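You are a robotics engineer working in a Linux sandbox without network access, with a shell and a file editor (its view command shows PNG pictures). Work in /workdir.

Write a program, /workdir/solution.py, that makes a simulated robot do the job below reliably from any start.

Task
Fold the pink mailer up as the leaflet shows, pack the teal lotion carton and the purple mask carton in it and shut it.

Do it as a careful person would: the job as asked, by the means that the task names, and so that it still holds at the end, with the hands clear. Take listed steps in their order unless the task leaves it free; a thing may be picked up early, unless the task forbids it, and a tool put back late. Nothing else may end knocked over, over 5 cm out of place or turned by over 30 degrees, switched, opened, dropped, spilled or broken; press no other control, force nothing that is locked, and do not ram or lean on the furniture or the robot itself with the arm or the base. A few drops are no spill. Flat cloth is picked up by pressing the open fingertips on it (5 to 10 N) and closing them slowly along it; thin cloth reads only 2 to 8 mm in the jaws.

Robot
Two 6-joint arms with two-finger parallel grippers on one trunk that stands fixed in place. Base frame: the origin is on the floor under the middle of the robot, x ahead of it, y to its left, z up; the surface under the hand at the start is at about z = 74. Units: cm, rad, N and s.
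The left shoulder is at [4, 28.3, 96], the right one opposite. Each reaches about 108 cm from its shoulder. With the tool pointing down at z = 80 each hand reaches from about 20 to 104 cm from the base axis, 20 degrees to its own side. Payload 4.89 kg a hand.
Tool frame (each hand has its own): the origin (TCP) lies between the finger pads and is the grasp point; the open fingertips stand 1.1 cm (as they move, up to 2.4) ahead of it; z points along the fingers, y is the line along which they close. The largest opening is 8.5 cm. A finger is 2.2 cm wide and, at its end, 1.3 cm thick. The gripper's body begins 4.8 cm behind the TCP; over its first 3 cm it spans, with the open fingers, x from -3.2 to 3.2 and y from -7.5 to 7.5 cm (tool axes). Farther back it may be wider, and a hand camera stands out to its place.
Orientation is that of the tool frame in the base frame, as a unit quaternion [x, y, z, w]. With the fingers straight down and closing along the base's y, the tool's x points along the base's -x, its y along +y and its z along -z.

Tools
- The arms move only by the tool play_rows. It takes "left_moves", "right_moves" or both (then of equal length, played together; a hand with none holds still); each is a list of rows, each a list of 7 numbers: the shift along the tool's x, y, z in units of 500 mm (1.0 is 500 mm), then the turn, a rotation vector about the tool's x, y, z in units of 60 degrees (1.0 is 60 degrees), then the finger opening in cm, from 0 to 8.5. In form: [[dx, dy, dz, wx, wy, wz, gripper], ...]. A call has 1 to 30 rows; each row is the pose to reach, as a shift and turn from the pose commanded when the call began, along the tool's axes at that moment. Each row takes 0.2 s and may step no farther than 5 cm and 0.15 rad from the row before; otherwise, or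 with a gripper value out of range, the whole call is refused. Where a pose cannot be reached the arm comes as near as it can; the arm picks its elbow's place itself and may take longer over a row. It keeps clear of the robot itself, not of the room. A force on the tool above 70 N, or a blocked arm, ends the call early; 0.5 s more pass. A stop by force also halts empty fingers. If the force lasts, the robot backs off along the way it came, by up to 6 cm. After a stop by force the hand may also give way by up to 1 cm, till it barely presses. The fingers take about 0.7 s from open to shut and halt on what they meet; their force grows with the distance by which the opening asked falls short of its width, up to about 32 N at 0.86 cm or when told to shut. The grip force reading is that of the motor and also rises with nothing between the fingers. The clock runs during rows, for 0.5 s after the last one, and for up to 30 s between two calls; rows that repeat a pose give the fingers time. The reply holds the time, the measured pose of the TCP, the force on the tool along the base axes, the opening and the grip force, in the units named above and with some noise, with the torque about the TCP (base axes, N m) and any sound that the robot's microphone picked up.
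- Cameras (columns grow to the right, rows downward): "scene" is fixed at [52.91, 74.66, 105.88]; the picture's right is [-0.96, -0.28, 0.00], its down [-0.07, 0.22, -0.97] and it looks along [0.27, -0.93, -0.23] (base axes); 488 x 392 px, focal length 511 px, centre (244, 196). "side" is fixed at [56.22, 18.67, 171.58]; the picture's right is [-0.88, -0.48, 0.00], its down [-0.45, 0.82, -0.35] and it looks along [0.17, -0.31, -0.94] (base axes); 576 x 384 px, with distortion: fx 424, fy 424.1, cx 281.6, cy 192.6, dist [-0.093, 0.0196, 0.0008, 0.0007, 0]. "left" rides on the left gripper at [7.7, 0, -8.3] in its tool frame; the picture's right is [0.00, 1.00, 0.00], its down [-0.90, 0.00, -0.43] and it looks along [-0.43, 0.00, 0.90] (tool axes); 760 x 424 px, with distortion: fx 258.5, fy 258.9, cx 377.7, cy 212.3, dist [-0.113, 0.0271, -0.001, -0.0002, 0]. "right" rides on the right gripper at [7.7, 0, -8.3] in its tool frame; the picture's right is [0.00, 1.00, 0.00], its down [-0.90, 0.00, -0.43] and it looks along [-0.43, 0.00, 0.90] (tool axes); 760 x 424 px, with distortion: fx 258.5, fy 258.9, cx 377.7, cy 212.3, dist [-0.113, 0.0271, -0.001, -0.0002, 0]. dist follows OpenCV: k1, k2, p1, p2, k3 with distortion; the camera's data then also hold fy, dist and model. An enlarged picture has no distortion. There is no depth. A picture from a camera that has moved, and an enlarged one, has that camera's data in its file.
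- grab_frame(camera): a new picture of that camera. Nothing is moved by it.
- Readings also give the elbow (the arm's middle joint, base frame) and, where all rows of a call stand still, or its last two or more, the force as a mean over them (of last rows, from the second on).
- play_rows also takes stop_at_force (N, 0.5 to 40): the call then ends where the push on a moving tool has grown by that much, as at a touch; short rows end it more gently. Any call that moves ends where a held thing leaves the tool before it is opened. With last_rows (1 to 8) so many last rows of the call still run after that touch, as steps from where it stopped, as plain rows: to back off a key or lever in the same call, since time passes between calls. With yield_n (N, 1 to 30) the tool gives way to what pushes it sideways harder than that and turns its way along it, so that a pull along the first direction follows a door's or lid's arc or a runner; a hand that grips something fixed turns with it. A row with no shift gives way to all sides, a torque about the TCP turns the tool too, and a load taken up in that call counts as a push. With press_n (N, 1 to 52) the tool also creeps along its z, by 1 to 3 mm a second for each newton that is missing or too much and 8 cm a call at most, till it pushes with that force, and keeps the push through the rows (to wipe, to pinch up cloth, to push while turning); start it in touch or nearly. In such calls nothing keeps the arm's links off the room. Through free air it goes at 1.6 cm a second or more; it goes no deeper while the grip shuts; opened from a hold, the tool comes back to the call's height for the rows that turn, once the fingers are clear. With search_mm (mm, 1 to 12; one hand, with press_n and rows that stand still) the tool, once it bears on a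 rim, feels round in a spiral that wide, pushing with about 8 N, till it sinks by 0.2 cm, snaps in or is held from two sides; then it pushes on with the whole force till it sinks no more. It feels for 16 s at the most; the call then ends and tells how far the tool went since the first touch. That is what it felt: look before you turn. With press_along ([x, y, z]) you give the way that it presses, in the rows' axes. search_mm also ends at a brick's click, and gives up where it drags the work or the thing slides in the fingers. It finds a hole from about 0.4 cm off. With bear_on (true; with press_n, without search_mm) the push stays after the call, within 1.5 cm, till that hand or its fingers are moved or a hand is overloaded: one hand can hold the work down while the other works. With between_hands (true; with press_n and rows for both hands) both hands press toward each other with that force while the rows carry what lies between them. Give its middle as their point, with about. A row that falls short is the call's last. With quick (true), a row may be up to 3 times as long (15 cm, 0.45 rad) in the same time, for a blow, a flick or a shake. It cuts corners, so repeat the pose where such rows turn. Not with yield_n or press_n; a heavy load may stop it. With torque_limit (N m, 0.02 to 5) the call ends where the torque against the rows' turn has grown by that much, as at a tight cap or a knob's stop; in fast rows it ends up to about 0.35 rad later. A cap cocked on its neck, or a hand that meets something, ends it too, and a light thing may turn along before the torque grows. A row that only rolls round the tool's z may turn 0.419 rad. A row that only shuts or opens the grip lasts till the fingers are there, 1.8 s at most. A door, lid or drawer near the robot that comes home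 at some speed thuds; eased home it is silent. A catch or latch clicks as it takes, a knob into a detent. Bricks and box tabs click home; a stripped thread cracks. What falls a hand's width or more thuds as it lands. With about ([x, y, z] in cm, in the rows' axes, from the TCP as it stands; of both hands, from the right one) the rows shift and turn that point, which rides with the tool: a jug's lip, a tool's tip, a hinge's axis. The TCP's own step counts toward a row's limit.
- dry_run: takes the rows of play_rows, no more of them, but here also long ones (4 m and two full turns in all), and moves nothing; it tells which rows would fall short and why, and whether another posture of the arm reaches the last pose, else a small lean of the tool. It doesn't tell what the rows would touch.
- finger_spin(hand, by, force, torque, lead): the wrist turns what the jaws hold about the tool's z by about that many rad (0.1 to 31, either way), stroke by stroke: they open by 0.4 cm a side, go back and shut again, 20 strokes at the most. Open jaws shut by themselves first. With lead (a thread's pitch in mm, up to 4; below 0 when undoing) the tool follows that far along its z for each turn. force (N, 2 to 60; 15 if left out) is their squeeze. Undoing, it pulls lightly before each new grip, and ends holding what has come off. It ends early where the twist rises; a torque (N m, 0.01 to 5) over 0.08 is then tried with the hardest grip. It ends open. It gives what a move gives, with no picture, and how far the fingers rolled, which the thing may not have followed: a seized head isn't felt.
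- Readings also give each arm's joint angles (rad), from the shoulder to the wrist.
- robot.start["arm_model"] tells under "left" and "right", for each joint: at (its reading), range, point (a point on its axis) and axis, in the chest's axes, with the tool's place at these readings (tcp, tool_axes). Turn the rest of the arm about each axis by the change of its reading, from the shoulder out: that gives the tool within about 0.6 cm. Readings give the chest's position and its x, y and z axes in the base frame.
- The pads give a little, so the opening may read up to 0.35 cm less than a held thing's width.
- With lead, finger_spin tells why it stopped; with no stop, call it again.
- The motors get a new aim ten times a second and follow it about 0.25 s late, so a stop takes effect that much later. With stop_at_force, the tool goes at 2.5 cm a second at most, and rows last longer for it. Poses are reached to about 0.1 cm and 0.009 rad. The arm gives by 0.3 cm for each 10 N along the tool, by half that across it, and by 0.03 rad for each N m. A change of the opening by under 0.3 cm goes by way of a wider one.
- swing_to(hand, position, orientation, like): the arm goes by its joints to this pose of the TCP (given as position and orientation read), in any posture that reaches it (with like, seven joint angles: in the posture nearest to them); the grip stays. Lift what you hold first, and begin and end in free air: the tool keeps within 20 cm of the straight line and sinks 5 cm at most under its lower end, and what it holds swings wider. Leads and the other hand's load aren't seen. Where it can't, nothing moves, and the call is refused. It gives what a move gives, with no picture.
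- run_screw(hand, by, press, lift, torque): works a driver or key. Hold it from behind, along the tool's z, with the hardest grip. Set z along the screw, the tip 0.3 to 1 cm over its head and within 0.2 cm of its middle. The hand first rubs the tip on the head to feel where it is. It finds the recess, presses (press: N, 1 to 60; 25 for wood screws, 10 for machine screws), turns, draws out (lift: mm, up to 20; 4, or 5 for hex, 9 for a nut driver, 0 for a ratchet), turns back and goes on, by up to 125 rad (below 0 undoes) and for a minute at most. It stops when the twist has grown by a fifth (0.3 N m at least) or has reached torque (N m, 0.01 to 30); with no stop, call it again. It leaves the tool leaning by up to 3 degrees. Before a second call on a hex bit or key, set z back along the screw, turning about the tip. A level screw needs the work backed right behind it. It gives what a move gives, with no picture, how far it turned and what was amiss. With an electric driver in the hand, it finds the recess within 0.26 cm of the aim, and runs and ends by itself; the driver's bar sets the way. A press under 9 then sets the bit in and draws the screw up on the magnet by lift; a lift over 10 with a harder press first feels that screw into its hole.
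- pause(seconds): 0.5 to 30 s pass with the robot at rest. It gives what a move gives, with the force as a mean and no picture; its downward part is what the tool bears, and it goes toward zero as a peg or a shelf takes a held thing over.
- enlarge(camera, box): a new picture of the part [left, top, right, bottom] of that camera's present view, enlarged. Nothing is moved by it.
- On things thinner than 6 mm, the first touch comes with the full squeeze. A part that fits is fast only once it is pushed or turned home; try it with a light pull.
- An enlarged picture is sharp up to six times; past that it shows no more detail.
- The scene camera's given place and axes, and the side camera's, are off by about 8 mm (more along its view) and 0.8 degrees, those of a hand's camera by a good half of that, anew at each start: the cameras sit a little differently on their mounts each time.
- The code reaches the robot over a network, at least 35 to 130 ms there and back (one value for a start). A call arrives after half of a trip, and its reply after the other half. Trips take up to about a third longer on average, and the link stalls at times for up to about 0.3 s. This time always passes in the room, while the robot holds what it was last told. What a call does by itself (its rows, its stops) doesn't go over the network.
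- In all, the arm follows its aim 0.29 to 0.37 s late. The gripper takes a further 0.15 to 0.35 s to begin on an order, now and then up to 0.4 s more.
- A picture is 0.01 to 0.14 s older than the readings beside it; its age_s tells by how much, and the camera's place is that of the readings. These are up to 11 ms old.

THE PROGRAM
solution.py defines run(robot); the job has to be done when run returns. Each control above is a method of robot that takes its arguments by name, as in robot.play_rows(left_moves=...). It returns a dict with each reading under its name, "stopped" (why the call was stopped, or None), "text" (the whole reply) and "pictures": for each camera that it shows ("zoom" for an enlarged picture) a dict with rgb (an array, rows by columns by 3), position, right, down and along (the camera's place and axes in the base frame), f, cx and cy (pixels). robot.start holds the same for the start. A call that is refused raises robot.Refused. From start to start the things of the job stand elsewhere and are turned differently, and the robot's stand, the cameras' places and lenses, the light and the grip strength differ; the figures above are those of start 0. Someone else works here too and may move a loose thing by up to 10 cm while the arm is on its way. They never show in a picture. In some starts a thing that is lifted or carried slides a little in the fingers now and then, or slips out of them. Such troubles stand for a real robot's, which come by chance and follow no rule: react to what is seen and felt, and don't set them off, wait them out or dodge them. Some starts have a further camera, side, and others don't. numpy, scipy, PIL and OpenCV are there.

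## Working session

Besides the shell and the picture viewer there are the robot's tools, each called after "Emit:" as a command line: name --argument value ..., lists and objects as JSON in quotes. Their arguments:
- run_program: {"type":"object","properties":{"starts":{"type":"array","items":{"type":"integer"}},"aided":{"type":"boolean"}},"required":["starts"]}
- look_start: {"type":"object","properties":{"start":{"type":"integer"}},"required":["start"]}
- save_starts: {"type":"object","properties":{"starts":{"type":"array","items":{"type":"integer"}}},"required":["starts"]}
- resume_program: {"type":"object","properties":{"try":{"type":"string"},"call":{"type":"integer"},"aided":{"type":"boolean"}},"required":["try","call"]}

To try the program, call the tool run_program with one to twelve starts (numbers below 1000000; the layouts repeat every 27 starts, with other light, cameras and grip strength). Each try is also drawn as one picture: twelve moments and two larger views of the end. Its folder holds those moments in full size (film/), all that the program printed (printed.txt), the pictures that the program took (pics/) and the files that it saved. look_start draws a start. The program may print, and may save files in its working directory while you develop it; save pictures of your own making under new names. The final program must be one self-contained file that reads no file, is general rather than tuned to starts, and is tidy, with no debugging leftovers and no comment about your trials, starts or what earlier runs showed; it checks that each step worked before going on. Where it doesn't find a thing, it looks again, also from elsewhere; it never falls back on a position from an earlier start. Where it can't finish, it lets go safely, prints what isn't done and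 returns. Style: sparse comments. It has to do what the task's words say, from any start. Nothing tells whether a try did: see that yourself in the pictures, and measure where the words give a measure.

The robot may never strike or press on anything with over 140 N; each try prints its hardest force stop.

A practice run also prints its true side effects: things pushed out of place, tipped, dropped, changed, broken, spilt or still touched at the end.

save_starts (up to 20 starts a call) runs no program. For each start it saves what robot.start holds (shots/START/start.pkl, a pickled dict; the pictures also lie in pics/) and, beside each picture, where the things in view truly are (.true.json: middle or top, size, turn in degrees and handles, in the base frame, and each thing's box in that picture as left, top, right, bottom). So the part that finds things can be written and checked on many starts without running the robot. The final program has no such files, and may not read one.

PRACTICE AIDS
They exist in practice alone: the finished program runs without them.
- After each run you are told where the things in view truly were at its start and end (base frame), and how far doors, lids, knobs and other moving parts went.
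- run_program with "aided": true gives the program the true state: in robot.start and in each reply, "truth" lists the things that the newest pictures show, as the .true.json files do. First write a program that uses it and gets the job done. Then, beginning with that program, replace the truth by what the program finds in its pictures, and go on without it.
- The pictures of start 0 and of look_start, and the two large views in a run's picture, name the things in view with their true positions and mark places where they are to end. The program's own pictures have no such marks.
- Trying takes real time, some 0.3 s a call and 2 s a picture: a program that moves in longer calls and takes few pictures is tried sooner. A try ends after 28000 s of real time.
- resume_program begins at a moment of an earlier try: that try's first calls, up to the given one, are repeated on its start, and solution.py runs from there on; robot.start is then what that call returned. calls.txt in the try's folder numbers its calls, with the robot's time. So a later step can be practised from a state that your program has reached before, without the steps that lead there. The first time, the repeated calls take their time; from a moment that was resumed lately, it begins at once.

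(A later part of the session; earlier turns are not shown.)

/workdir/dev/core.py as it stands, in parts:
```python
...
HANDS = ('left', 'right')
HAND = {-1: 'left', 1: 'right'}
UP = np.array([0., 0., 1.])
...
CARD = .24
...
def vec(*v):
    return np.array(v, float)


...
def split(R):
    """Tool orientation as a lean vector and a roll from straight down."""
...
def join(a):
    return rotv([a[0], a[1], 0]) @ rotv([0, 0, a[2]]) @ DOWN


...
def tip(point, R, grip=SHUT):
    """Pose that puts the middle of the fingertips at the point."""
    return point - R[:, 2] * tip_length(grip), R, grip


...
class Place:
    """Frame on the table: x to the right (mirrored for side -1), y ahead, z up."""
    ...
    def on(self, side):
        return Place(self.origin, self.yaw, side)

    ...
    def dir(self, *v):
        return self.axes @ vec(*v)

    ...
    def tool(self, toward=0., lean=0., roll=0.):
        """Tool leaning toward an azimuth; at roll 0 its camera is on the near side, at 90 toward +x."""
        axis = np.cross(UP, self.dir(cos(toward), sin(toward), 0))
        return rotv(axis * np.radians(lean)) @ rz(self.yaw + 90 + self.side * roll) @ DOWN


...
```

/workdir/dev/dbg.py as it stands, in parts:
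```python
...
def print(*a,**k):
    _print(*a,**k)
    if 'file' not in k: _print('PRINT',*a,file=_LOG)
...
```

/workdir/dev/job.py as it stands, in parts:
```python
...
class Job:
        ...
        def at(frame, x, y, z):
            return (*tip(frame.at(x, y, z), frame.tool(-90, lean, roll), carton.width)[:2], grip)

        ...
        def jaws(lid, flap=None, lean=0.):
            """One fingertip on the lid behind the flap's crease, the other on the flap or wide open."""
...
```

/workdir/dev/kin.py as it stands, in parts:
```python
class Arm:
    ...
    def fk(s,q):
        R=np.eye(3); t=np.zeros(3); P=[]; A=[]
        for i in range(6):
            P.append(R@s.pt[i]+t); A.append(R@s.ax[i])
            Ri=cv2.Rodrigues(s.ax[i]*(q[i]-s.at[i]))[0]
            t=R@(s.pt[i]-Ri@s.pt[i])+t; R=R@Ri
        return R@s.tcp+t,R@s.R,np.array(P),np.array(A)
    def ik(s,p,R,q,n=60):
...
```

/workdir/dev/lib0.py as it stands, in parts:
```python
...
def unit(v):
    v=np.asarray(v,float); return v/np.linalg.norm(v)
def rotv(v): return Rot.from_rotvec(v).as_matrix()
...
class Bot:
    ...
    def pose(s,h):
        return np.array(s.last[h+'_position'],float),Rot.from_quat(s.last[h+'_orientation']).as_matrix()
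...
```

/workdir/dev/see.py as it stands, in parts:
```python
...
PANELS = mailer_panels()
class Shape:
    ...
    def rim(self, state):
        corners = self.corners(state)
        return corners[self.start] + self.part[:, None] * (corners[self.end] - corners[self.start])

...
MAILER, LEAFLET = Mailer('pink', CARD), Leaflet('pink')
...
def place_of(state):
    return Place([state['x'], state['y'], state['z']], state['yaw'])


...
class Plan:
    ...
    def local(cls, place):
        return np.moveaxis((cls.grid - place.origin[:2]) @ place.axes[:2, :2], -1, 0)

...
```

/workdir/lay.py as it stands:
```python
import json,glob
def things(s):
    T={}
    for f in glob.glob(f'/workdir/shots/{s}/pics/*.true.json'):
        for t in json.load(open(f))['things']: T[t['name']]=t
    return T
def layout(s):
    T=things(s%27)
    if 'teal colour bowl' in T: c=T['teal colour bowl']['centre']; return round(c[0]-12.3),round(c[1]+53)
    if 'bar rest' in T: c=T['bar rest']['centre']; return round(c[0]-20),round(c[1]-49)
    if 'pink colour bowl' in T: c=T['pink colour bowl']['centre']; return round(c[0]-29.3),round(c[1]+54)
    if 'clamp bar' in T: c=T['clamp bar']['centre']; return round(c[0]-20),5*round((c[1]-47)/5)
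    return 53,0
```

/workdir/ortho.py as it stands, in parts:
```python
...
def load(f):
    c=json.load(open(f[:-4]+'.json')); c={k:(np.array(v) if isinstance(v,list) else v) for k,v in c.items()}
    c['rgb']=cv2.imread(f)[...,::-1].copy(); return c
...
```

View /workdir/start0/pics/000_side.png

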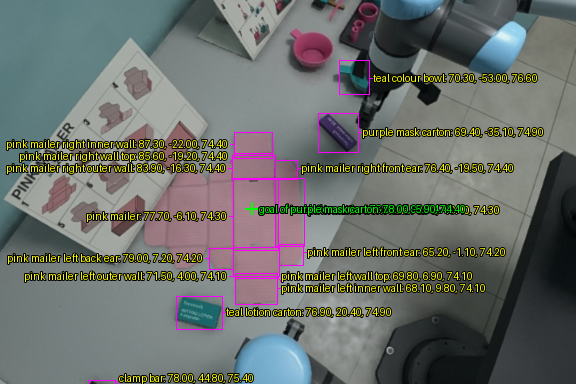

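View /workdir/start0/pics/000_scene.png

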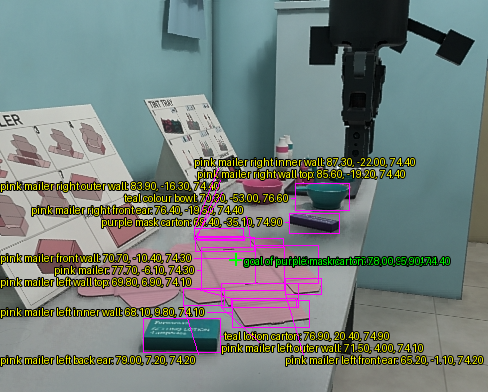

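```bash
cd /workdir; cat dev/dbg.py; cat dev/x8.py
```

```text
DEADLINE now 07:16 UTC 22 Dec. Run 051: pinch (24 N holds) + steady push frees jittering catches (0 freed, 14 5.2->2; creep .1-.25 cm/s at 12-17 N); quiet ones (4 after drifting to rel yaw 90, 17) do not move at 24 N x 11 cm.
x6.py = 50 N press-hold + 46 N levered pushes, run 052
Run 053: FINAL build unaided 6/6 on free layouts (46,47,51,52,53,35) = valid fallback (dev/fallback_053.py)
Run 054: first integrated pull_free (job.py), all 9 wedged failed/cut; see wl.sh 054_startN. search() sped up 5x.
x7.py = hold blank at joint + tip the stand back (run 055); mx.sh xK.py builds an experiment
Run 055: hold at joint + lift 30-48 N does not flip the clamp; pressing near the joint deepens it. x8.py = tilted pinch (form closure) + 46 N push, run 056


# ---- debug layer
import sys as _sys, pickle as _pickle, time as _time
np.set_printoptions(precision=2, suppress=True, linewidth=170)
_LOG=open('log.txt','w',buffering=1); _T={}; _CALLS=[0]
_SH={'front wall':'F','back wall':'B','lid':'L','tuck flap':'T','right front ear':'rfe','left front ear':'lfe','right back ear':'rbe','left back ear':'lbe','right outer wall':'ro','left outer wall':'lo','right wall top':'rt','left wall top':'lt','right inner wall':'ri','left inner wall':'li','left lid wing':'lw','right lid wing':'rw'}
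_ME={'front':'F','back':'B','lid':'L','flap':'T','right front ear':'rfe','left front ear':'lfe','right back ear':'rbe','left back ear':'lbe','right outer':'ro','left outer':'lo','right top':'rt','left top':'lt','right inner':'ri','left inner':'li','left wing':'lw','right wing':'rw'}
def _log(*a): print(*a,file=_LOG)
def _truth(r):
    t=r.get('truth') or []
    if isinstance(t,dict): t=t.get('things',t)
    return {x['name'].replace('pink mailer ',''):x for x in t}
def _tstr(T):
    m=T.get('pink mailer')
    return (f"{m['centre']} {m['yaw']:.0f} t{m['tilt']:.0f} " if m else '')+' '.join(f"{s}={T[k]['now']:.0f}" for k,s in _SH.items() if k in T and abs(T[k]['now'])>.9)
def _cstr(T): return ' '.join(f"{k[:4]}{v['centre']}{v['yaw']:.0f}t{v['tilt']:.0f}" for k,v in T.items() if 'carton' in k)
def _where():
    f=_sys._getframe(2)
    while f and not isinstance(f.f_locals.get('self'),Job): f=f.f_back
    return f'{f.f_code.co_name}:{f.f_lineno}' if f else '?'
class _Spy:
    def __init__(s,r): s._r=r; s.start=r.start; s.Refused=r.Refused
    def __getattr__(s,n):
        def call(**k):
            if _CALLS[0]>MAXCALLS: raise SystemExit('call limit')
            _CALLS[0]+=1; r=getattr(s._r,n)(**k); T=_truth(r)
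            if n=='grab_frame': _T.update(T)
            elif n=='dry_run': _log(f'#{_CALLS[0]} dry',_where(),*k,r['text'][:110].replace('\n',' '))
            elif n!='enlarge':
                w=_where(); f=' '.join(f"{h[0]}F{np.round(r.get(h+'_mean force',r[h+'_ft_force']),0)}g{r[h+'_opening']:.2f}" for h in HANDS)
                z=' '.join(f"{h[0]}{np.round(r[h+'_position'],1)}" for h in HANDS if h+'_moves' in k)
                _log(f"#{_CALLS[0]} t{r['time']:.0f} {w} {z} {f} | {_tstr(T)}",_cstr(T) if w[:3] in('pic','par','put') else '',r.get('heard') or '',('STOP '+r['stopped'][:90]) if r['stopped'] else '',*[x[:60] for x in r if 'reach' in x])
            return r
        return call
_fit=fit; _Q=[]
def fit(shape,views,guess,spread,*a,**k):
    st,q=_fit(shape,views,guess,spread,*a,**k); _Q.append(round(float(q),2)); return st,q
def _mstr(m): return f"[{m['x']:.2f} {m['y']:.2f}] {wrap(m['yaw']):.1f} "+' '.join(f"{s}={m[k]:.0f}" for k,s in _ME.items() if abs(m.get(k,0))>.9)
def _wrap(name,after):
    old=getattr(Job,name)
    def new(self,*a,**k):
        _Q.clear(); t=_time.time(); r=old(self,*a,**k); after(self,r,a,_time.time()-t); return r
    setattr(Job,name,new)
def _m(self,r,a,dt):
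    _log(f'  SEE {r} n{len(a[0])} q{_Q} {dt:.1f}s',_mstr(self.mailer),'\n   TRUE',_tstr(_T))
def _c(self,r,a,dt):
    c=self.cartons[a[0]]; t=_T.get(a[0].name,{})
    _log(f"  SEE {a[0].colour} {r} q{_Q} [{c['x']:.2f} {c['y']:.2f}] {c['yaw']:.1f} TRUE",t.get('centre'),t.get('yaw'))
_wrap('see_leaflet',lambda s,r,a,dt:_log('  LEAF',r,_Q,s.leaflet and _mstr(s.leaflet),s.catch() and np.round(s.catch(),1))); _wrap('see_mailer',_m); _wrap('see_carton',_c)
_wrap('survey',lambda s,r,a,dt:_log('  SURVEY',_Q,_mstr(s.mailer),'edge',round(s.edge,2),'centre',s.spot.origin[1],*[c.mount for c in s.cameras.values()]))
_print=print; _NP=[0]
def print(*a,**k):
    _print(*a,**k)
    if 'file' not in k: _print('PRINT',*a,file=_LOG)
def _save(job,k):
    d={n:v for n,v in job.__dict__.items() if n in('top','mailer','edge','clutter','leaflet','home')}
    d['cams']={h:(c.mount,c.white) for h,c in job.cameras.items()}; d['cartons']={c.colour:v for c,v in job.cartons.items()}
    d['spot']=job.spot and (job.spot.origin,job.reversed.origin); _pickle.dump(d,open(f'job{k}.pkl','wb'))
_run=run
def run(robot):
    steps=Job.steps
    def some(job):
        if RESUME:
            d=_pickle.loads(RESUME); cams=d.pop('cams'); job.__dict__.update(d)
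            for h,(m,w) in cams.items(): job.cameras[h].mount,job.cameras[h].white=m,w
            job.cartons={c:d['cartons'][c.colour] for c in (TEAL,PURPLE) if c.colour in d['cartons']}
            job.spot,job.reversed=Place(d['spot'][0],-90),Place(d['spot'][1],90); job.locate()
        for k,(what,step) in enumerate(steps(job)):
            if FIRST<=k<=LAST:
                _save(job,k); _log(f'=== step {k} {what} after call {_CALLS[0]}'); yield what,step
        _save(job,LAST+1)
    Job.steps=some
    _run(_Spy(robot))

def _look(self):
    self.locate()
    return self.see_leaflet(self.views) or self.see_leaflet(self.tour(SURVEY[:1]))
def _tr(self):
    T = _truth(self.arms.last); m = T.get('pink mailer')
    return (f"{m['centre'][0]},{m['yaw']:.0f} " if m else '') + ' '.join(f"{s}{T[k]['now']:.0f}" for k, s in _SH.items() if k in T and abs(T[k]['now']) > 4.5)
def anchor(self):
    blank, board = place_of(self.mailer), place_of(self.leaflet)
    catch, options = board.at(self.catch()[0], 0, 0), []
    for name, half in (('front', 6.5), ('flap', 5), ('left inner', 3), ('right inner', 3)):
        _, point, way, _ = PANELS[name]
        for along in np.linspace(-half, half, 5):
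            p, out = blank.at(point[0] + along * way[1], point[1] - along * way[0], CARD / 2), blank.dir(*way, 0)
            pull = unit((catch - p) * [1, 1, 0])
            options.append((p[0] + 25 * out[0] - 15 * pull @ board.dir(0, 1, 0) + 15 * pull @ out, name, p, out))
    _, name, p, out = min(options, key=lambda o: o[0])
    return name, Place(p, np.degrees(np.arctan2(-out[1], -out[0])) - 90)
def _pull(self):
    arms = self.arms
    for _ in range(4):
        name, crease = anchor(self)
        draw = crease.origin[0] - self.edge + 1.5
        _log('  NOTE draw', name, round(draw, 1))
        if draw < 2.2: break
        blank = place_of(self.mailer)
        try: self.slide(Place(blank.origin - vec(1.15 * draw, 0, 0), blank.yaw), exact=False)
        except Trouble as t: _log('  NOTE', t); self.retreat()
        self.leaflet['x'] -= .8 * draw
        _look(self)
        if not self.catch(): raise SystemExit('FREE by dragging')
    else:
        name, crease = anchor(self)
    board, (along, depth) = place_of(self.leaflet), self.catch()
    catch = board.at(along, 0, 0)
    side = 1 if crease.at(0, -12, 0)[1] * 1.0 + 0 < .5 * (catch[1] + crease.origin[1]) + .25 * catch[1] * 0 else -1
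    for side in (side, -side):
        frame = crease.on(side)
        def hold(tilt, grip=SHUT):
            return (*tip(frame.at(0, -.9 * cos(tilt), .9 * sin(tilt)), frame.tool(-90, 90 - tilt, 90))[:2], grip)
        pinch = hold(35, 6.5)
        before = shifted(pinch, frame.dir(0, -4.5, -.5))
        if arms.reaches(HAND[side], shifted(before, 10 * UP), before, pinch, hold(75)): break
    hand, pusher = HAND[side], HAND[-side]
    _log('  NOTE pinch', name, crease.origin, round(crease.yaw), hand)
    push = self.on_board(self.leaflet, np.clip(along, -15, 15), board.tool(-90 - 20 * side, 35), OPEN)
    push = self.on_board(self.leaflet, np.clip(along, -15, 15), board.tool(-90, 30), OPEN)
    way = unit((catch - crease.origin) * [1, 1, 0])
    arms.go(hand, shifted(before, 10 * UP), before, settle=1)
    arms.ease(hand, pinch, short=1)
    self.pinch(hand)
    arms.go(hand, *[hold(a) for a in (45, 55, 65, 75)], turn=.1)
    self.robot.grab_frame(camera='scene')
    arms.go(pusher, shifted(push, 6 * UP - 5 * way), shifted(push, -1.5 * way))
    wanted = min(1.45 * arms.last[hand + '_grasp_force'], 48)
    _log('  NOTE wanted', wanted, way)
    direction = [float(v) for v in way @ push[1]]
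    t0, wait, out, last = arms.last['time'], 2, [], None
    while arms.last['time'] < t0 + 420:
        why = arms.move({pusher: [arms.aim[pusher]]}, settle=7, press_n=wanted if out else 20, press_along=direction, bear_on=True)
        if not why: arms.wait(wait)
        gone = (arms.pose(pusher)[0] - push[0]) @ way
        out.append(f"t{arms.last['time'] - t0:.0f} {gone:.2f} A{arms.force(hand) @ way:.0f} g{arms.opening(hand):.2f} B{-arms.force(pusher) @ way:.0f},{arms.force(pusher)[2]:.0f} [{_tr(self)}]" + ('!' if why else ''))
        if last is not None: wait = min(2 * wait, 30) if gone - last < .5 else max(wait / 2, 2)
        last = gone
        arms.aim[pusher] = (*arms.pose(pusher), OPEN)
        if gone > depth + 6 or not .1 < arms.opening(hand) < 3 or sum('!' in o for o in out) > 5: break
    _log('  TIP', ' | '.join(out))
    self.robot.grab_frame(camera='scene')
    arms.move({pusher: [shifted(arms.aim[pusher], v) for v in (-2.5 * way, -4 * way, 12 * UP - 8 * way)]}, step=2)
    arms.move({hand: [hold(a) for a in (65, 50, 35)]}, turn=.1)
    arms.grip(hand, 6.5)
    arms.move({hand: [before, shifted(before, 14 * UP)]})
    self.leaflet['x'] += min(gone, 12) / 2
    self.mailer[name] = 35
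    _look(self)
    _log('  NOTE after', _tr(self))
def _fb(self):
    try: _pull(self)
    except Trouble as t: raise SystemExit(str(t))
    raise SystemExit('caught' if self.catch() else 'FREE')
Job.free_blank = _fb
```

```bash
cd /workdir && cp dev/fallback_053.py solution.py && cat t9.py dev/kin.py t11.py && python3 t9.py
```

```text
exec(open('vt.py').read())
import pickle
L=pickle.load(open('leaflets.pkl','rb')); ims=[]
def px(p): return (int(200-p[1]*3.4), int(290-(p[0]-40)*3.4))
for s in (0,4,6,13,14,17,18,21,22,23):
    T=things(s); m=T['pink mailer']; st=dict(x=m['centre'][0],y=m['centre'][1],z=74,yaw=m['yaw']); e,o=layout(s)
    im=np.full((300,400,3),255,np.uint8); cv2.line(im,px((e,-60)),px((e,60)),(0,0,0))
    c=MAILER.corners(st)
    for k,f in enumerate(MAILER.first):
        n=MAILER.first[k+1] if k+1<len(MAILER.first) else len(c)
        cv2.polylines(im,[np.array([px(p) for p in c[f:n]])],True,(220,60,120))
    b=place_of(L[s]); cv2.polylines(im,[np.array([px(b.at(*p,0)) for p in ((-21,0),(21,0),(21,14),(-21,14))])],True,(0,0,200))
    for ca,col in ((TEAL,(0,150,150)),(PURPLE,(120,0,200))):
        t=T[ca.name]; cv2.fillPoly(im,[np.array([px(p) for p in ca.corners(dict(x=t['centre'][0],y=t['centre'][1],z=74,yaw=t['yaw']))[:4]])],col)
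    cv2.circle(im,px((e+12.3,o-53)),22,(90,90,90)); cv2.circle(im,px((e+20,o+47)),12,(90,90,90))
    cv2.putText(im,f"{s} e{e} over{e-c[:,0].min():.1f} L{L[s]['x']:.0f} {L[s]['yaw']:.0f}",(5,15),0,.5,(0,0,0)); ims.append(im)
tile(ims,4)
class Arm:
    def __init__(s,model,chest=(0,0,96)):
        k=[0,1,3,4,5,6]
        s.at=np.array(model['at'])[k]; s.lim=np.array(model['range'])[k]
        s.pt=np.array(model['point'])[k]+chest; s.ax=np.array([unit(a) for a in np.array(model['axis'])[k]])
        s.tcp=np.array(model['tcp'])+chest; u,_,v=np.linalg.svd(np.array(model['tool_axes']).T); s.R=u@v
    def fk(s,q):
        R=np.eye(3); t=np.zeros(3); P=[]; A=[]
        for i in range(6):
            P.append(R@s.pt[i]+t); A.append(R@s.ax[i])
            Ri=cv2.Rodrigues(s.ax[i]*(q[i]-s.at[i]))[0]
            t=R@(s.pt[i]-Ri@s.pt[i])+t; R=R@Ri
        return R@s.tcp+t,R@s.R,np.array(P),np.array(A)
    def ik(s,p,R,q,n=60):
        q=np.array(q,float)
        for _ in range(n):
            p0,R0,P,A=s.fk(q)
            e=np.r_[p-p0,30*cv2.Rodrigues(R@R0.T)[0].ravel()]
            if np.linalg.norm(e)<.02: break
            J=np.vstack([np.cross(A,p0-P).T,30*A.T])
            d=np.linalg.solve(J.T@J+1.*np.eye(6),J.T@e)
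            q=np.clip(q+d*min(1,.3/np.abs(d).max()),s.lim[:,0],s.lim[:,1])
        return q,np.linalg.norm(e)
import pickle
exec(open('dev/core.py').read()); exec(open('dev/kin.py').read())
st=pickle.load(open('shots/0/start.pkl','rb'))
A=Arm(st['arm_model']['right']); print(A.lim.round(2).tolist())
F=Place([0,0,74],-90,1)
def ok(pose):
    q=A.at; p0,R0=A.fk(q)[:2]; a,b=split(R0),split(pose[1])
    for t in np.linspace(.1,1,10): q,e=A.ik(p0+(pose[0]+8*UP*(t<1)-p0)*t,join(a+(b-a)*t),q,25)
    return e<.1 and q[2]>.25
print('pinch: max lean by azimuth; rows X,Y')
for X in (38,45,52):
  for Y in (-20,-5,10):
    o=[]
    for tw in (-120,-90,-70,-50,-30,-10,10):
        m=0
        for lean in (45,55,65,75,82,90):
            if ok(tip(vec(X,Y,74),F.tool(tw,lean,tw))): m=lean
        o.append(m)
    print(X,Y,o)
print('apex: max X by lean')
for Y in (-25,-10,0,10,20):
    o=[]
    for lean in (30,45,60,70,80,90):
        m=0
        for X in range(90,116,2):
            tw=-90+np.degrees(np.arctan2(Y+28,X))
            if ok(tip(vec(X,Y,101),F.tool(-90,lean,0))): m=X
        o.append(m)
    print(Y,o)
```

View /workdir/m.png

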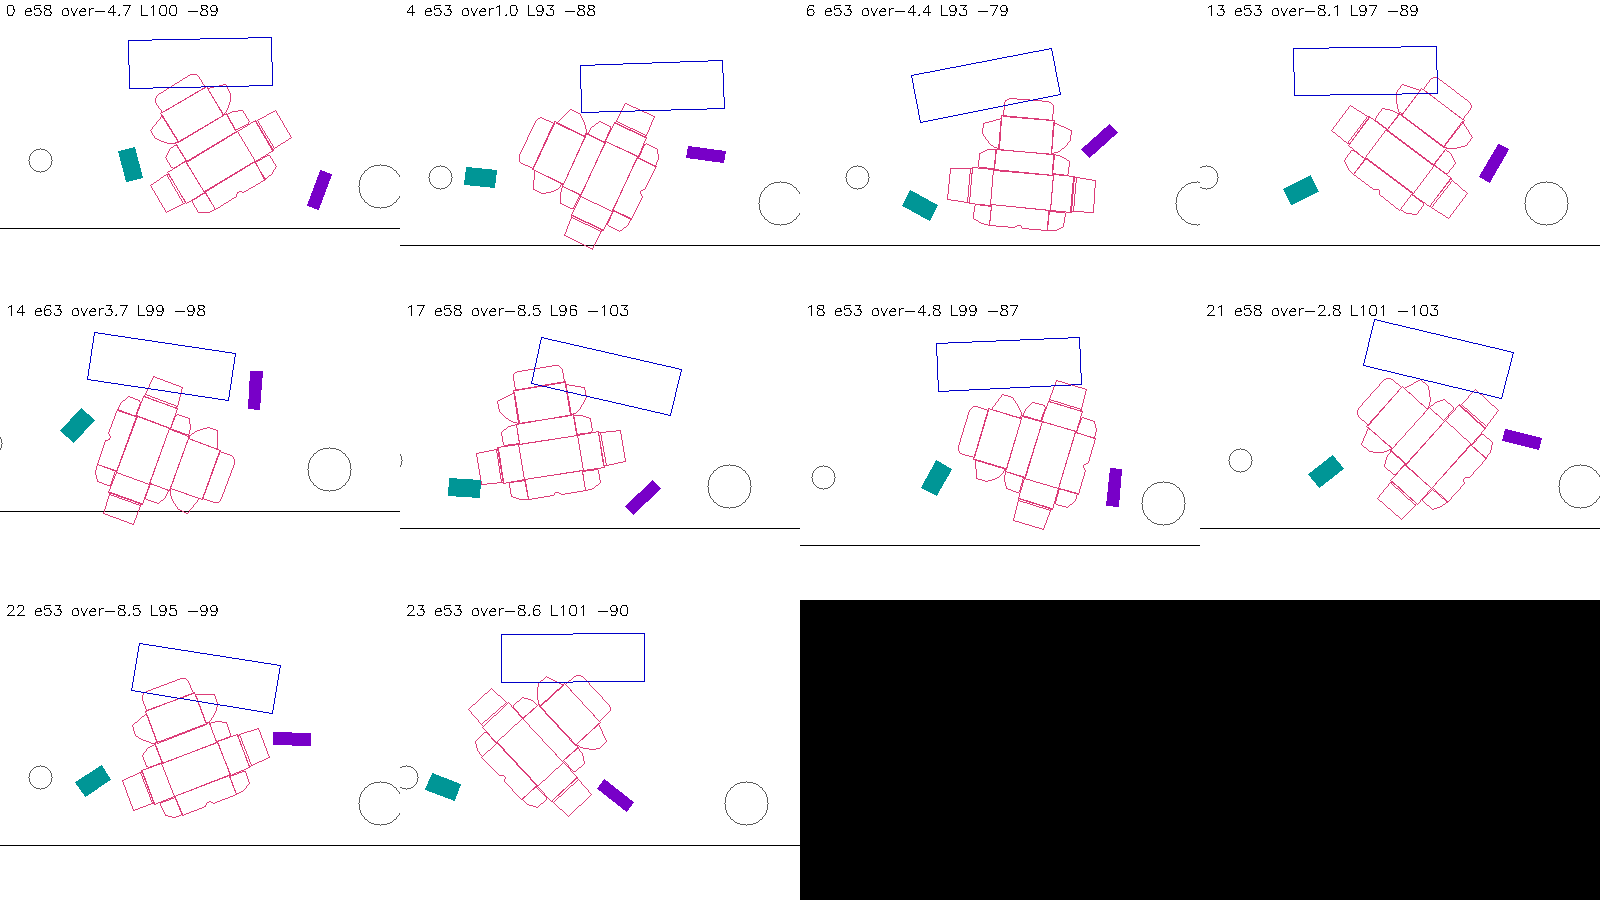

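```bash
cd /workdir
python3 - <<'P'
import pickle
exec(open('dev/core.py').read()); exec(open('dev/kin.py').read())
np.set_printoptions(precision=1,suppress=True,linewidth=150)
st=pickle.load(open('shots/0/start.pkl','rb'))
for h in HANDS:
    A=Arm(st['arm_model'][h]); p,R,P,ax=A.fk(A.at); print(h,p,'\n',np.c_[P,ax])
P
for s in 13 14 17 4 18; do echo == $s; grep -h "NOTE pinch\|dry\|reach" runs/056_start$s/log.txt | cut -c1-210 | tail -4; grep -h "^#" runs/056_start$s/log.txt | tail -3 | cut -c1-120; done; ls runs/056_start13; nproc
```

```text
left [56.4 21.1 99.4] 
 [[  6.   42.   96.    0.    0.   -1. ]
 [  4.   28.3  96.    0.1   1.    0. ]
 [ 12.3  40.4 138.    0.1   1.    0. ]
 [ 48.3  35.1 123.6  -0.1  -1.    0. ]
 [ 46.5  22.6 123.6   1.   -0.1   0. ]
 [ 56.4  21.1 113.6  -0.    0.    1. ]]
right [ 62.  -28.2 102.5] 
 [[  6.  -42.   96.    0.    0.    1. ]
 [  5.9 -28.2  96.   -0.    1.    0. ]
 [ 14.4 -41.2 137.7  -0.    1.    0. ]
 [ 52.  -41.  126.8   0.   -1.    0. ]
 [ 52.  -28.3 126.8  -1.   -0.    0. ]
 [ 62.  -28.2 116.8   0.   -0.   -1. ]]
== 13
#19 dry _pull:1552 right_moves right hand would fall short: row 5 (row 5: the arm would meet the robot's body; short by 0.3 cm and 0.0 rad; a
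#20 dry _pull:1552 left_moves every row is in reach
  NOTE pinch right inner [49.58 -9.   74.12] -47 left
#26 t50 _pull:1563 r[ 64.5 -16.5  90.6] lF[ 2.  2. 11.]g0.34 rF[-0. -1. -1.]g5.09 | [63.3, -0.4, 74.3] -138 t2 F=2 B=-3 L=1 ro=-2 rt=1 ri=75    right hand out of reach, approached as far as the arm can
#23 t45 pinch:1101 l[ 47.7 -10.6  76.5] lF[1. 1. 3.]g0.34 rF[ 0. -0.  0.]g0.01 | [63.7, -0.1, 74.3] -138 t1 B=-1 ro=-1 r
#24 t48 _pull:1561 l[49.  -9.5 78. ] lF[ 4.  1. 11.]g0.34 rF[-0.  0.  0.]g0.01 | [63.4, -0.3, 74.3] -138 t2 F=2 B=-3 L=1
#26 t50 _pull:1563 r[ 64.5 -16.5  90.6] lF[ 2.  2. 11.]g0.34 rF[-0. -1. -1.]g5.09 | [63.3, -0.4, 74.3] -138 t2 F=2 B=-3 
== 14
#28 dry _pull:1552 left_moves every row is in reach
  NOTE pinch right inner [63.17 22.04 74.12] -116 left
#34 t67 _pull:1563 r[91.2 11.7 80.5] lF[ 6. -2. 18.]g0.29 rF[-1. -0. -0.]g8.53 | [78.1, 15.4, 74.2] 155 t0 lbe=1 ro=-1 lo=2 rt=-1 lt=3 ri=75 li=-4    right hand out of reach, approached as far as the arm can
#31 t60 pinch:1101 l[61.  23.4 76.5] lF[ 2. -1.  8.]g0.29 rF[-0. -0. -0.]g0.00 | [78.8, 16.0, 74.2] 158 t0 lbe=1 ri=34  
#32 t64 _pull:1561 l[63.  22.6 78.3] lF[ 9. -0. 22.]g0.36 rF[-0.  0. -0.]g0.00 | [78.4, 15.8, 74.2] 157 t0 ro=-1 lo=2 rt
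#34 t67 _pull:1563 r[91.2 11.7 80.5] lF[ 6. -2. 18.]g0.29 rF[-1. -0. -0.]g8.53 | [78.1, 15.4, 74.2] 155 t0 lbe=1 ro=-1 l
== 17
#28 dry _pull:1552 right_moves every row is in reach
  NOTE pinch front [56.82 19.38 74.12] -76 right
#34 t68 _pull:1563 l[71.2 21.1 88.1] lF[-0. -1.  0.]g6.59 rF[-2. -5. 12.]g0.28 | [63.6, 14.8, 74.2] -76 t0 F=74 B=1 L=-1    left hand out of reach, approached as far as the arm can
#31 t62 pinch:1101 r[54.2 18.8 76.3] lF[-0. -0. -0.]g0.04 rF[0. 0. 3.]g0.28 | [63.9, 14.7, 74.1] -76 t0 F=34 B=2   
#32 t65 _pull:1561 r[56.1 19.2 77.9] lF[-1. -0.  0.]g0.04 rF[-0.  3.  7.]g0.28 | [63.7, 14.7, 74.2] -76 t0 F=74 B=1   
#34 t68 _pull:1563 l[71.2 21.1 88.1] lF[-0. -1.  0.]g6.59 rF[-2. -5. 12.]g0.28 | [63.6, 14.8, 74.2] -76 t0 F=74 B=1 L=-1
== 4
#28 dry _pull:1552 left_moves left hand would fall short: row 4 (row 4: the arm would meet the robot's body; short by 1.9 cm and 0.0 rad; an
#29 dry _pull:1552 right_moves right hand would fall short: row 4 (row 4: the arm would meet the robot's body; short by 0.5 cm and 0.0 rad; a
  NOTE pinch left inner [52.49 -3.58 74.12] -107 right
#30 t55 _pull:1558 r[45.5 -1.5 75.8] lF[ 1.  1. -0.]g0.01 rF[-1.  1. -0.]g6.53 | [68.4, -5.3, 74.2] -15 t1 ro=1    right hand out of reach, approached as far as the arm can
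#28 dry _pull:1552 left_moves left hand would fall short: row 4 (row 4: the arm would meet the robot's body; short by 1.
#29 dry _pull:1552 right_moves right hand would fall short: row 4 (row 4: the arm would meet the robot's body; short by 
#30 t55 _pull:1558 r[45.5 -1.5 75.8] lF[ 1.  1. -0.]g0.01 rF[-1.  1. -0.]g6.53 | [68.4, -5.3, 74.2] -15 t1 ro=1    right
== 18
#30 dry _pull:1552 left_moves left hand would fall short: row 4 (row 4: the arm would meet the robot's body; short by 1.2 cm and 0.0 rad; an
#31 dry _pull:1552 right_moves right hand would fall short: row 4 (row 4: the arm would meet the robot's body; short by 3.0 cm and 0.0 rad; a
  NOTE pinch left inner [ 52.34 -13.89  74.12] -104 right
#32 t62 _pull:1558 r[ 45.  -12.   78.4] lF[-0.  0.  0.]g0.00 rF[ 0.  0. -1.]g6.56 | [68.2, -14.9, 74.2] -14 t1 F=1 B=-2 rfe=1 lfe=1    right hand out of reach, approached as far as the arm can
#30 dry _pull:1552 left_moves left hand would fall short: row 4 (row 4: the arm would meet the robot's body; short by 1.
#31 dry _pull:1552 right_moves right hand would fall short: row 4 (row 4: the arm would meet the robot's body; short by 
#32 t62 _pull:1558 r[ 45.  -12.   78.4] lF[-0.  0.  0.]g0.00 rF[ 0.  0. -1.]g6.56 | [68.2, -14.9, 74.2] -14 t1 F=1 B=-2 
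calls.txt
film
film.png
job0.pkl
job1.pkl
log.txt
pics
printed.txt
solution.py
2
```

```bash
cd /workdir && cat > t16.py <<'P'
exec(open('vt.py').read())
import pickle,itertools
exec(open('dev/kin.py').read())
np.set_printoptions(precision=1,suppress=True,linewidth=150)
L=pickle.load(open('leaflets.pkl','rb'))
st0=pickle.load(open('shots/0/start.pkl','rb')); A={h:Arm(st0['arm_model'][h]) for h in HANDS}
def solve(h,pose):
    a_=A[h]; q=a_.at; p0,R0=a_.fk(q)[:2]; a,b=split(R0),split(pose[1])
    for t in np.linspace(.1,1,10): q,e=a_.ik(p0+(pose[0]+8*UP*(t<1)-p0)*t,join(a+(b-a)*t),q,25)
    p,R,P,ax=a_.fk(q); top=p-24.2*R[:,2]; sg=1 if h=='left' else -1
    n=ax[2]*sg
    pts=[p-4*R[:,2],top,P[4],P[3],P[2],P[1]+13*n]
    return e,q,np.vstack([np.linspace(u,v,12) for u,v in zip(pts,pts[1:])]+[np.linspace(p-10*R[:,2],p-10*R[:,2]+8*R[:,0],4)])
def gap(a,b): return np.linalg.norm(a[:,None]-b[None],axis=2).min()
def anchor(m,lf):
    blank,board=place_of(m),place_of(lf)
    x,y,_=board.local(MAILER.rim(m)).T; u=(np.abs(x)<21)&(y>-.5); along=np.average(x[u],weights=y[u]+.6)
    catch,options=board.at(along,0,0),[]
    for name,half in (('front',6.5),('flap',5),('left inner',3),('right inner',3)):
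        _,point,way,_=PANELS[name]
        for al in np.linspace(-half,half,5):
            p,out=blank.at(point[0]+al*way[1],point[1]-al*way[0],CARD/2),blank.dir(*way,0)
            pull=unit((catch-p)*[1,1,0])
            options.append((p[0]+25*out[0]-15*pull@board.dir(0,1,0)+15*pull@out,name,p,out))
    _,name,p,out=min(options,key=lambda o:o[0])
    return name,Place(p,np.degrees(np.arctan2(-out[1],-out[0]))-90),along
if __name__=='__main__':
  # calibration: failures of run 056
  for hand,o,yaw,ph,pp in (('left',(49.58,-9,74.12),-47,'right',(64.5,-16.5,90.6)),('right',(56.82,19.38,74.12),-76,'left',(71.2,21.1,88.1))):
    f=Place(o,yaw,1 if hand=='right' else -1); a=solve(hand,tip(f.at(0,-.2,.9),f.tool(-90,15,90)))
    b=solve(ph,(vec(*pp),Place([0,0,0],-90,-f.side).tool(-55,25)))
    print('cal',gap(a[2],b[2]))
  for s in (0,4,6,13,14,17,18,22,23):
    T=things(s); m=T['pink mailer']; m=dict(x=m['centre'][0],y=m['centre'][1],z=74,yaw=m['yaw']); e,o=layout(s); lf=dict(L[s])
    name,c,along=anchor(m,lf); d=c.origin[0]-e-2; m['x']-=d; lf['x']-=d
    c=Place(c.origin-[d,0,0],c.yaw); board=place_of(lf); catch=board.at(along,0,0); way=unit((catch-c.origin)*[1,1,0])
    print(s,name,'drag %.1f'%d,c.origin[:2],'yaw %.0f'%(c.yaw+90),'catch',catch[:2],'ang crease %.0f board %.0f'%tuple(np.degrees(np.arcsin(way@q.dir(1,0,0))) for q in (c,board)))
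    for side in (-1,1):
        f=c.on(side); out=[]
        for side_lean in (0,15):
          R=rotv(f.dir(0,1,0)*side*np.radians(side_lean))@f.tool(-90,-10,90)
          a=solve(HAND[side],tip(f.at(0,0,.2),R))
          for tw,ln in ((-20,42),(-45,42),(-20,25)):
            R=Place([0,0,0],board.yaw,-side).tool(tw,ln)
            b=solve(HAND[-side],tip(catch+[1,0,2],R)); out.append('%.0f%s(%.1f)'%(gap(a[2],b[2]),'!' if b[0]>.1 else '',b[1][2]))
        print('    anchor',HAND[side],*out)
P
python3 t16.py
```

```text
cal 10.026182117430901
cal 9.733359630697544
0 front drag 9.9 [60.  -3.2] yaw 31 catch [89.8  1.9] ang crease 21 board -9
    anchor left 19(0.9) 14(1.1) 17(0.7) 21(0.9) 17(1.1) 21(0.7)
    anchor right 21(1.0) 19(1.2) 20(0.8) 22(1.0) 19(1.2) 20(0.8)
4 left inner drag 3.0 [55.   1.2] yaw -25 catch [89.6 -8.7] ang crease -9 board 18
    anchor left 29(1.1) 25(1.3) 27(0.9) 29(1.1) 26(1.3) 28(0.9)
    anchor right 20(0.8) 14(0.9) 19(0.5) 24(0.8) 17(0.9) 24(0.5)
6 front drag 9.0 [55.  -9.2] yaw -5 catch [85.8 -4.5] ang crease -14 board 3
    anchor left 21(1.1) 15(1.3) 18(1.0) 22(1.1) 18(1.3) 21(1.0)
    anchor right 21(1.1) 18(1.2) 21(0.9) 22(1.1) 19(1.2) 22(0.9)
13 front drag 14.7 [55. -2.] yaw -37 catch [82.9 -6.1] ang crease -29 board 9
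    anchor left 20(1.3) 17(1.5) 18(1.2) 20(1.3) 17(1.5) 18(1.2)
    anchor right 17(1.2) 14(1.3) 17(1.0) 19(1.2) 16(1.3) 20(1.0)
14 right inner drag 0.4 [65.  19.2] yaw -20 catch [98.2 10.8] ang crease -6 board 6
    anchor left 25!(0.0) 22(0.2) 21!(0.0) 25!(0.0) 23(0.2) 21!(0.0)
    anchor right 20(0.4) 14(0.8) 19!(0.0) 24(0.4) 18(0.8) 22!(0.0)
17 front drag 13.4 [60.  16.8] yaw 9 catch [85.6 13. ] ang crease 17 board -5
    anchor left 16(1.0) 13(1.0) 15(0.7) 17(1.0) 14(1.0) 17(0.7)
    anchor right 17(1.2) 12(1.4) 13(1.1) 18(1.2) 15(1.4) 16(1.1)
18 left inner drag 8.9 [ 55.  -13.1] yaw -17 catch [ 91.2 -18.1] ang crease -9 board 10
    anchor left 27(1.1) 22(1.3) 24(0.9) 28(1.1) 25(1.3) 27(0.9)
    anchor right 25(0.2) 18(0.5) 21!(0.0) 26(0.2) 21(0.5) 21!(0.0)
22 front drag 13.4 [55.   5.4] yaw 21 catch [82.8  4.8] ang crease 22 board -8
    anchor left 17(1.2) 15(1.3) 17(1.1) 19(1.2) 16(1.3) 19(1.1)
    anchor right 19(1.3) 16(1.4) 16(1.1) 19(1.3) 17(1.4) 18(1.1)
23 right inner drag 12.0 [55.  12.2] yaw 43 catch [89.3  9.7] ang crease 47 board 4
    anchor left 26(0.8) 23(0.9) 25(0.4) 28(0.8) 25(0.9) 28(0.4)
    anchor right 20(1.1) 15(1.3) 19(1.0) 19(1.1) 15(1.3) 17(1.0)
```

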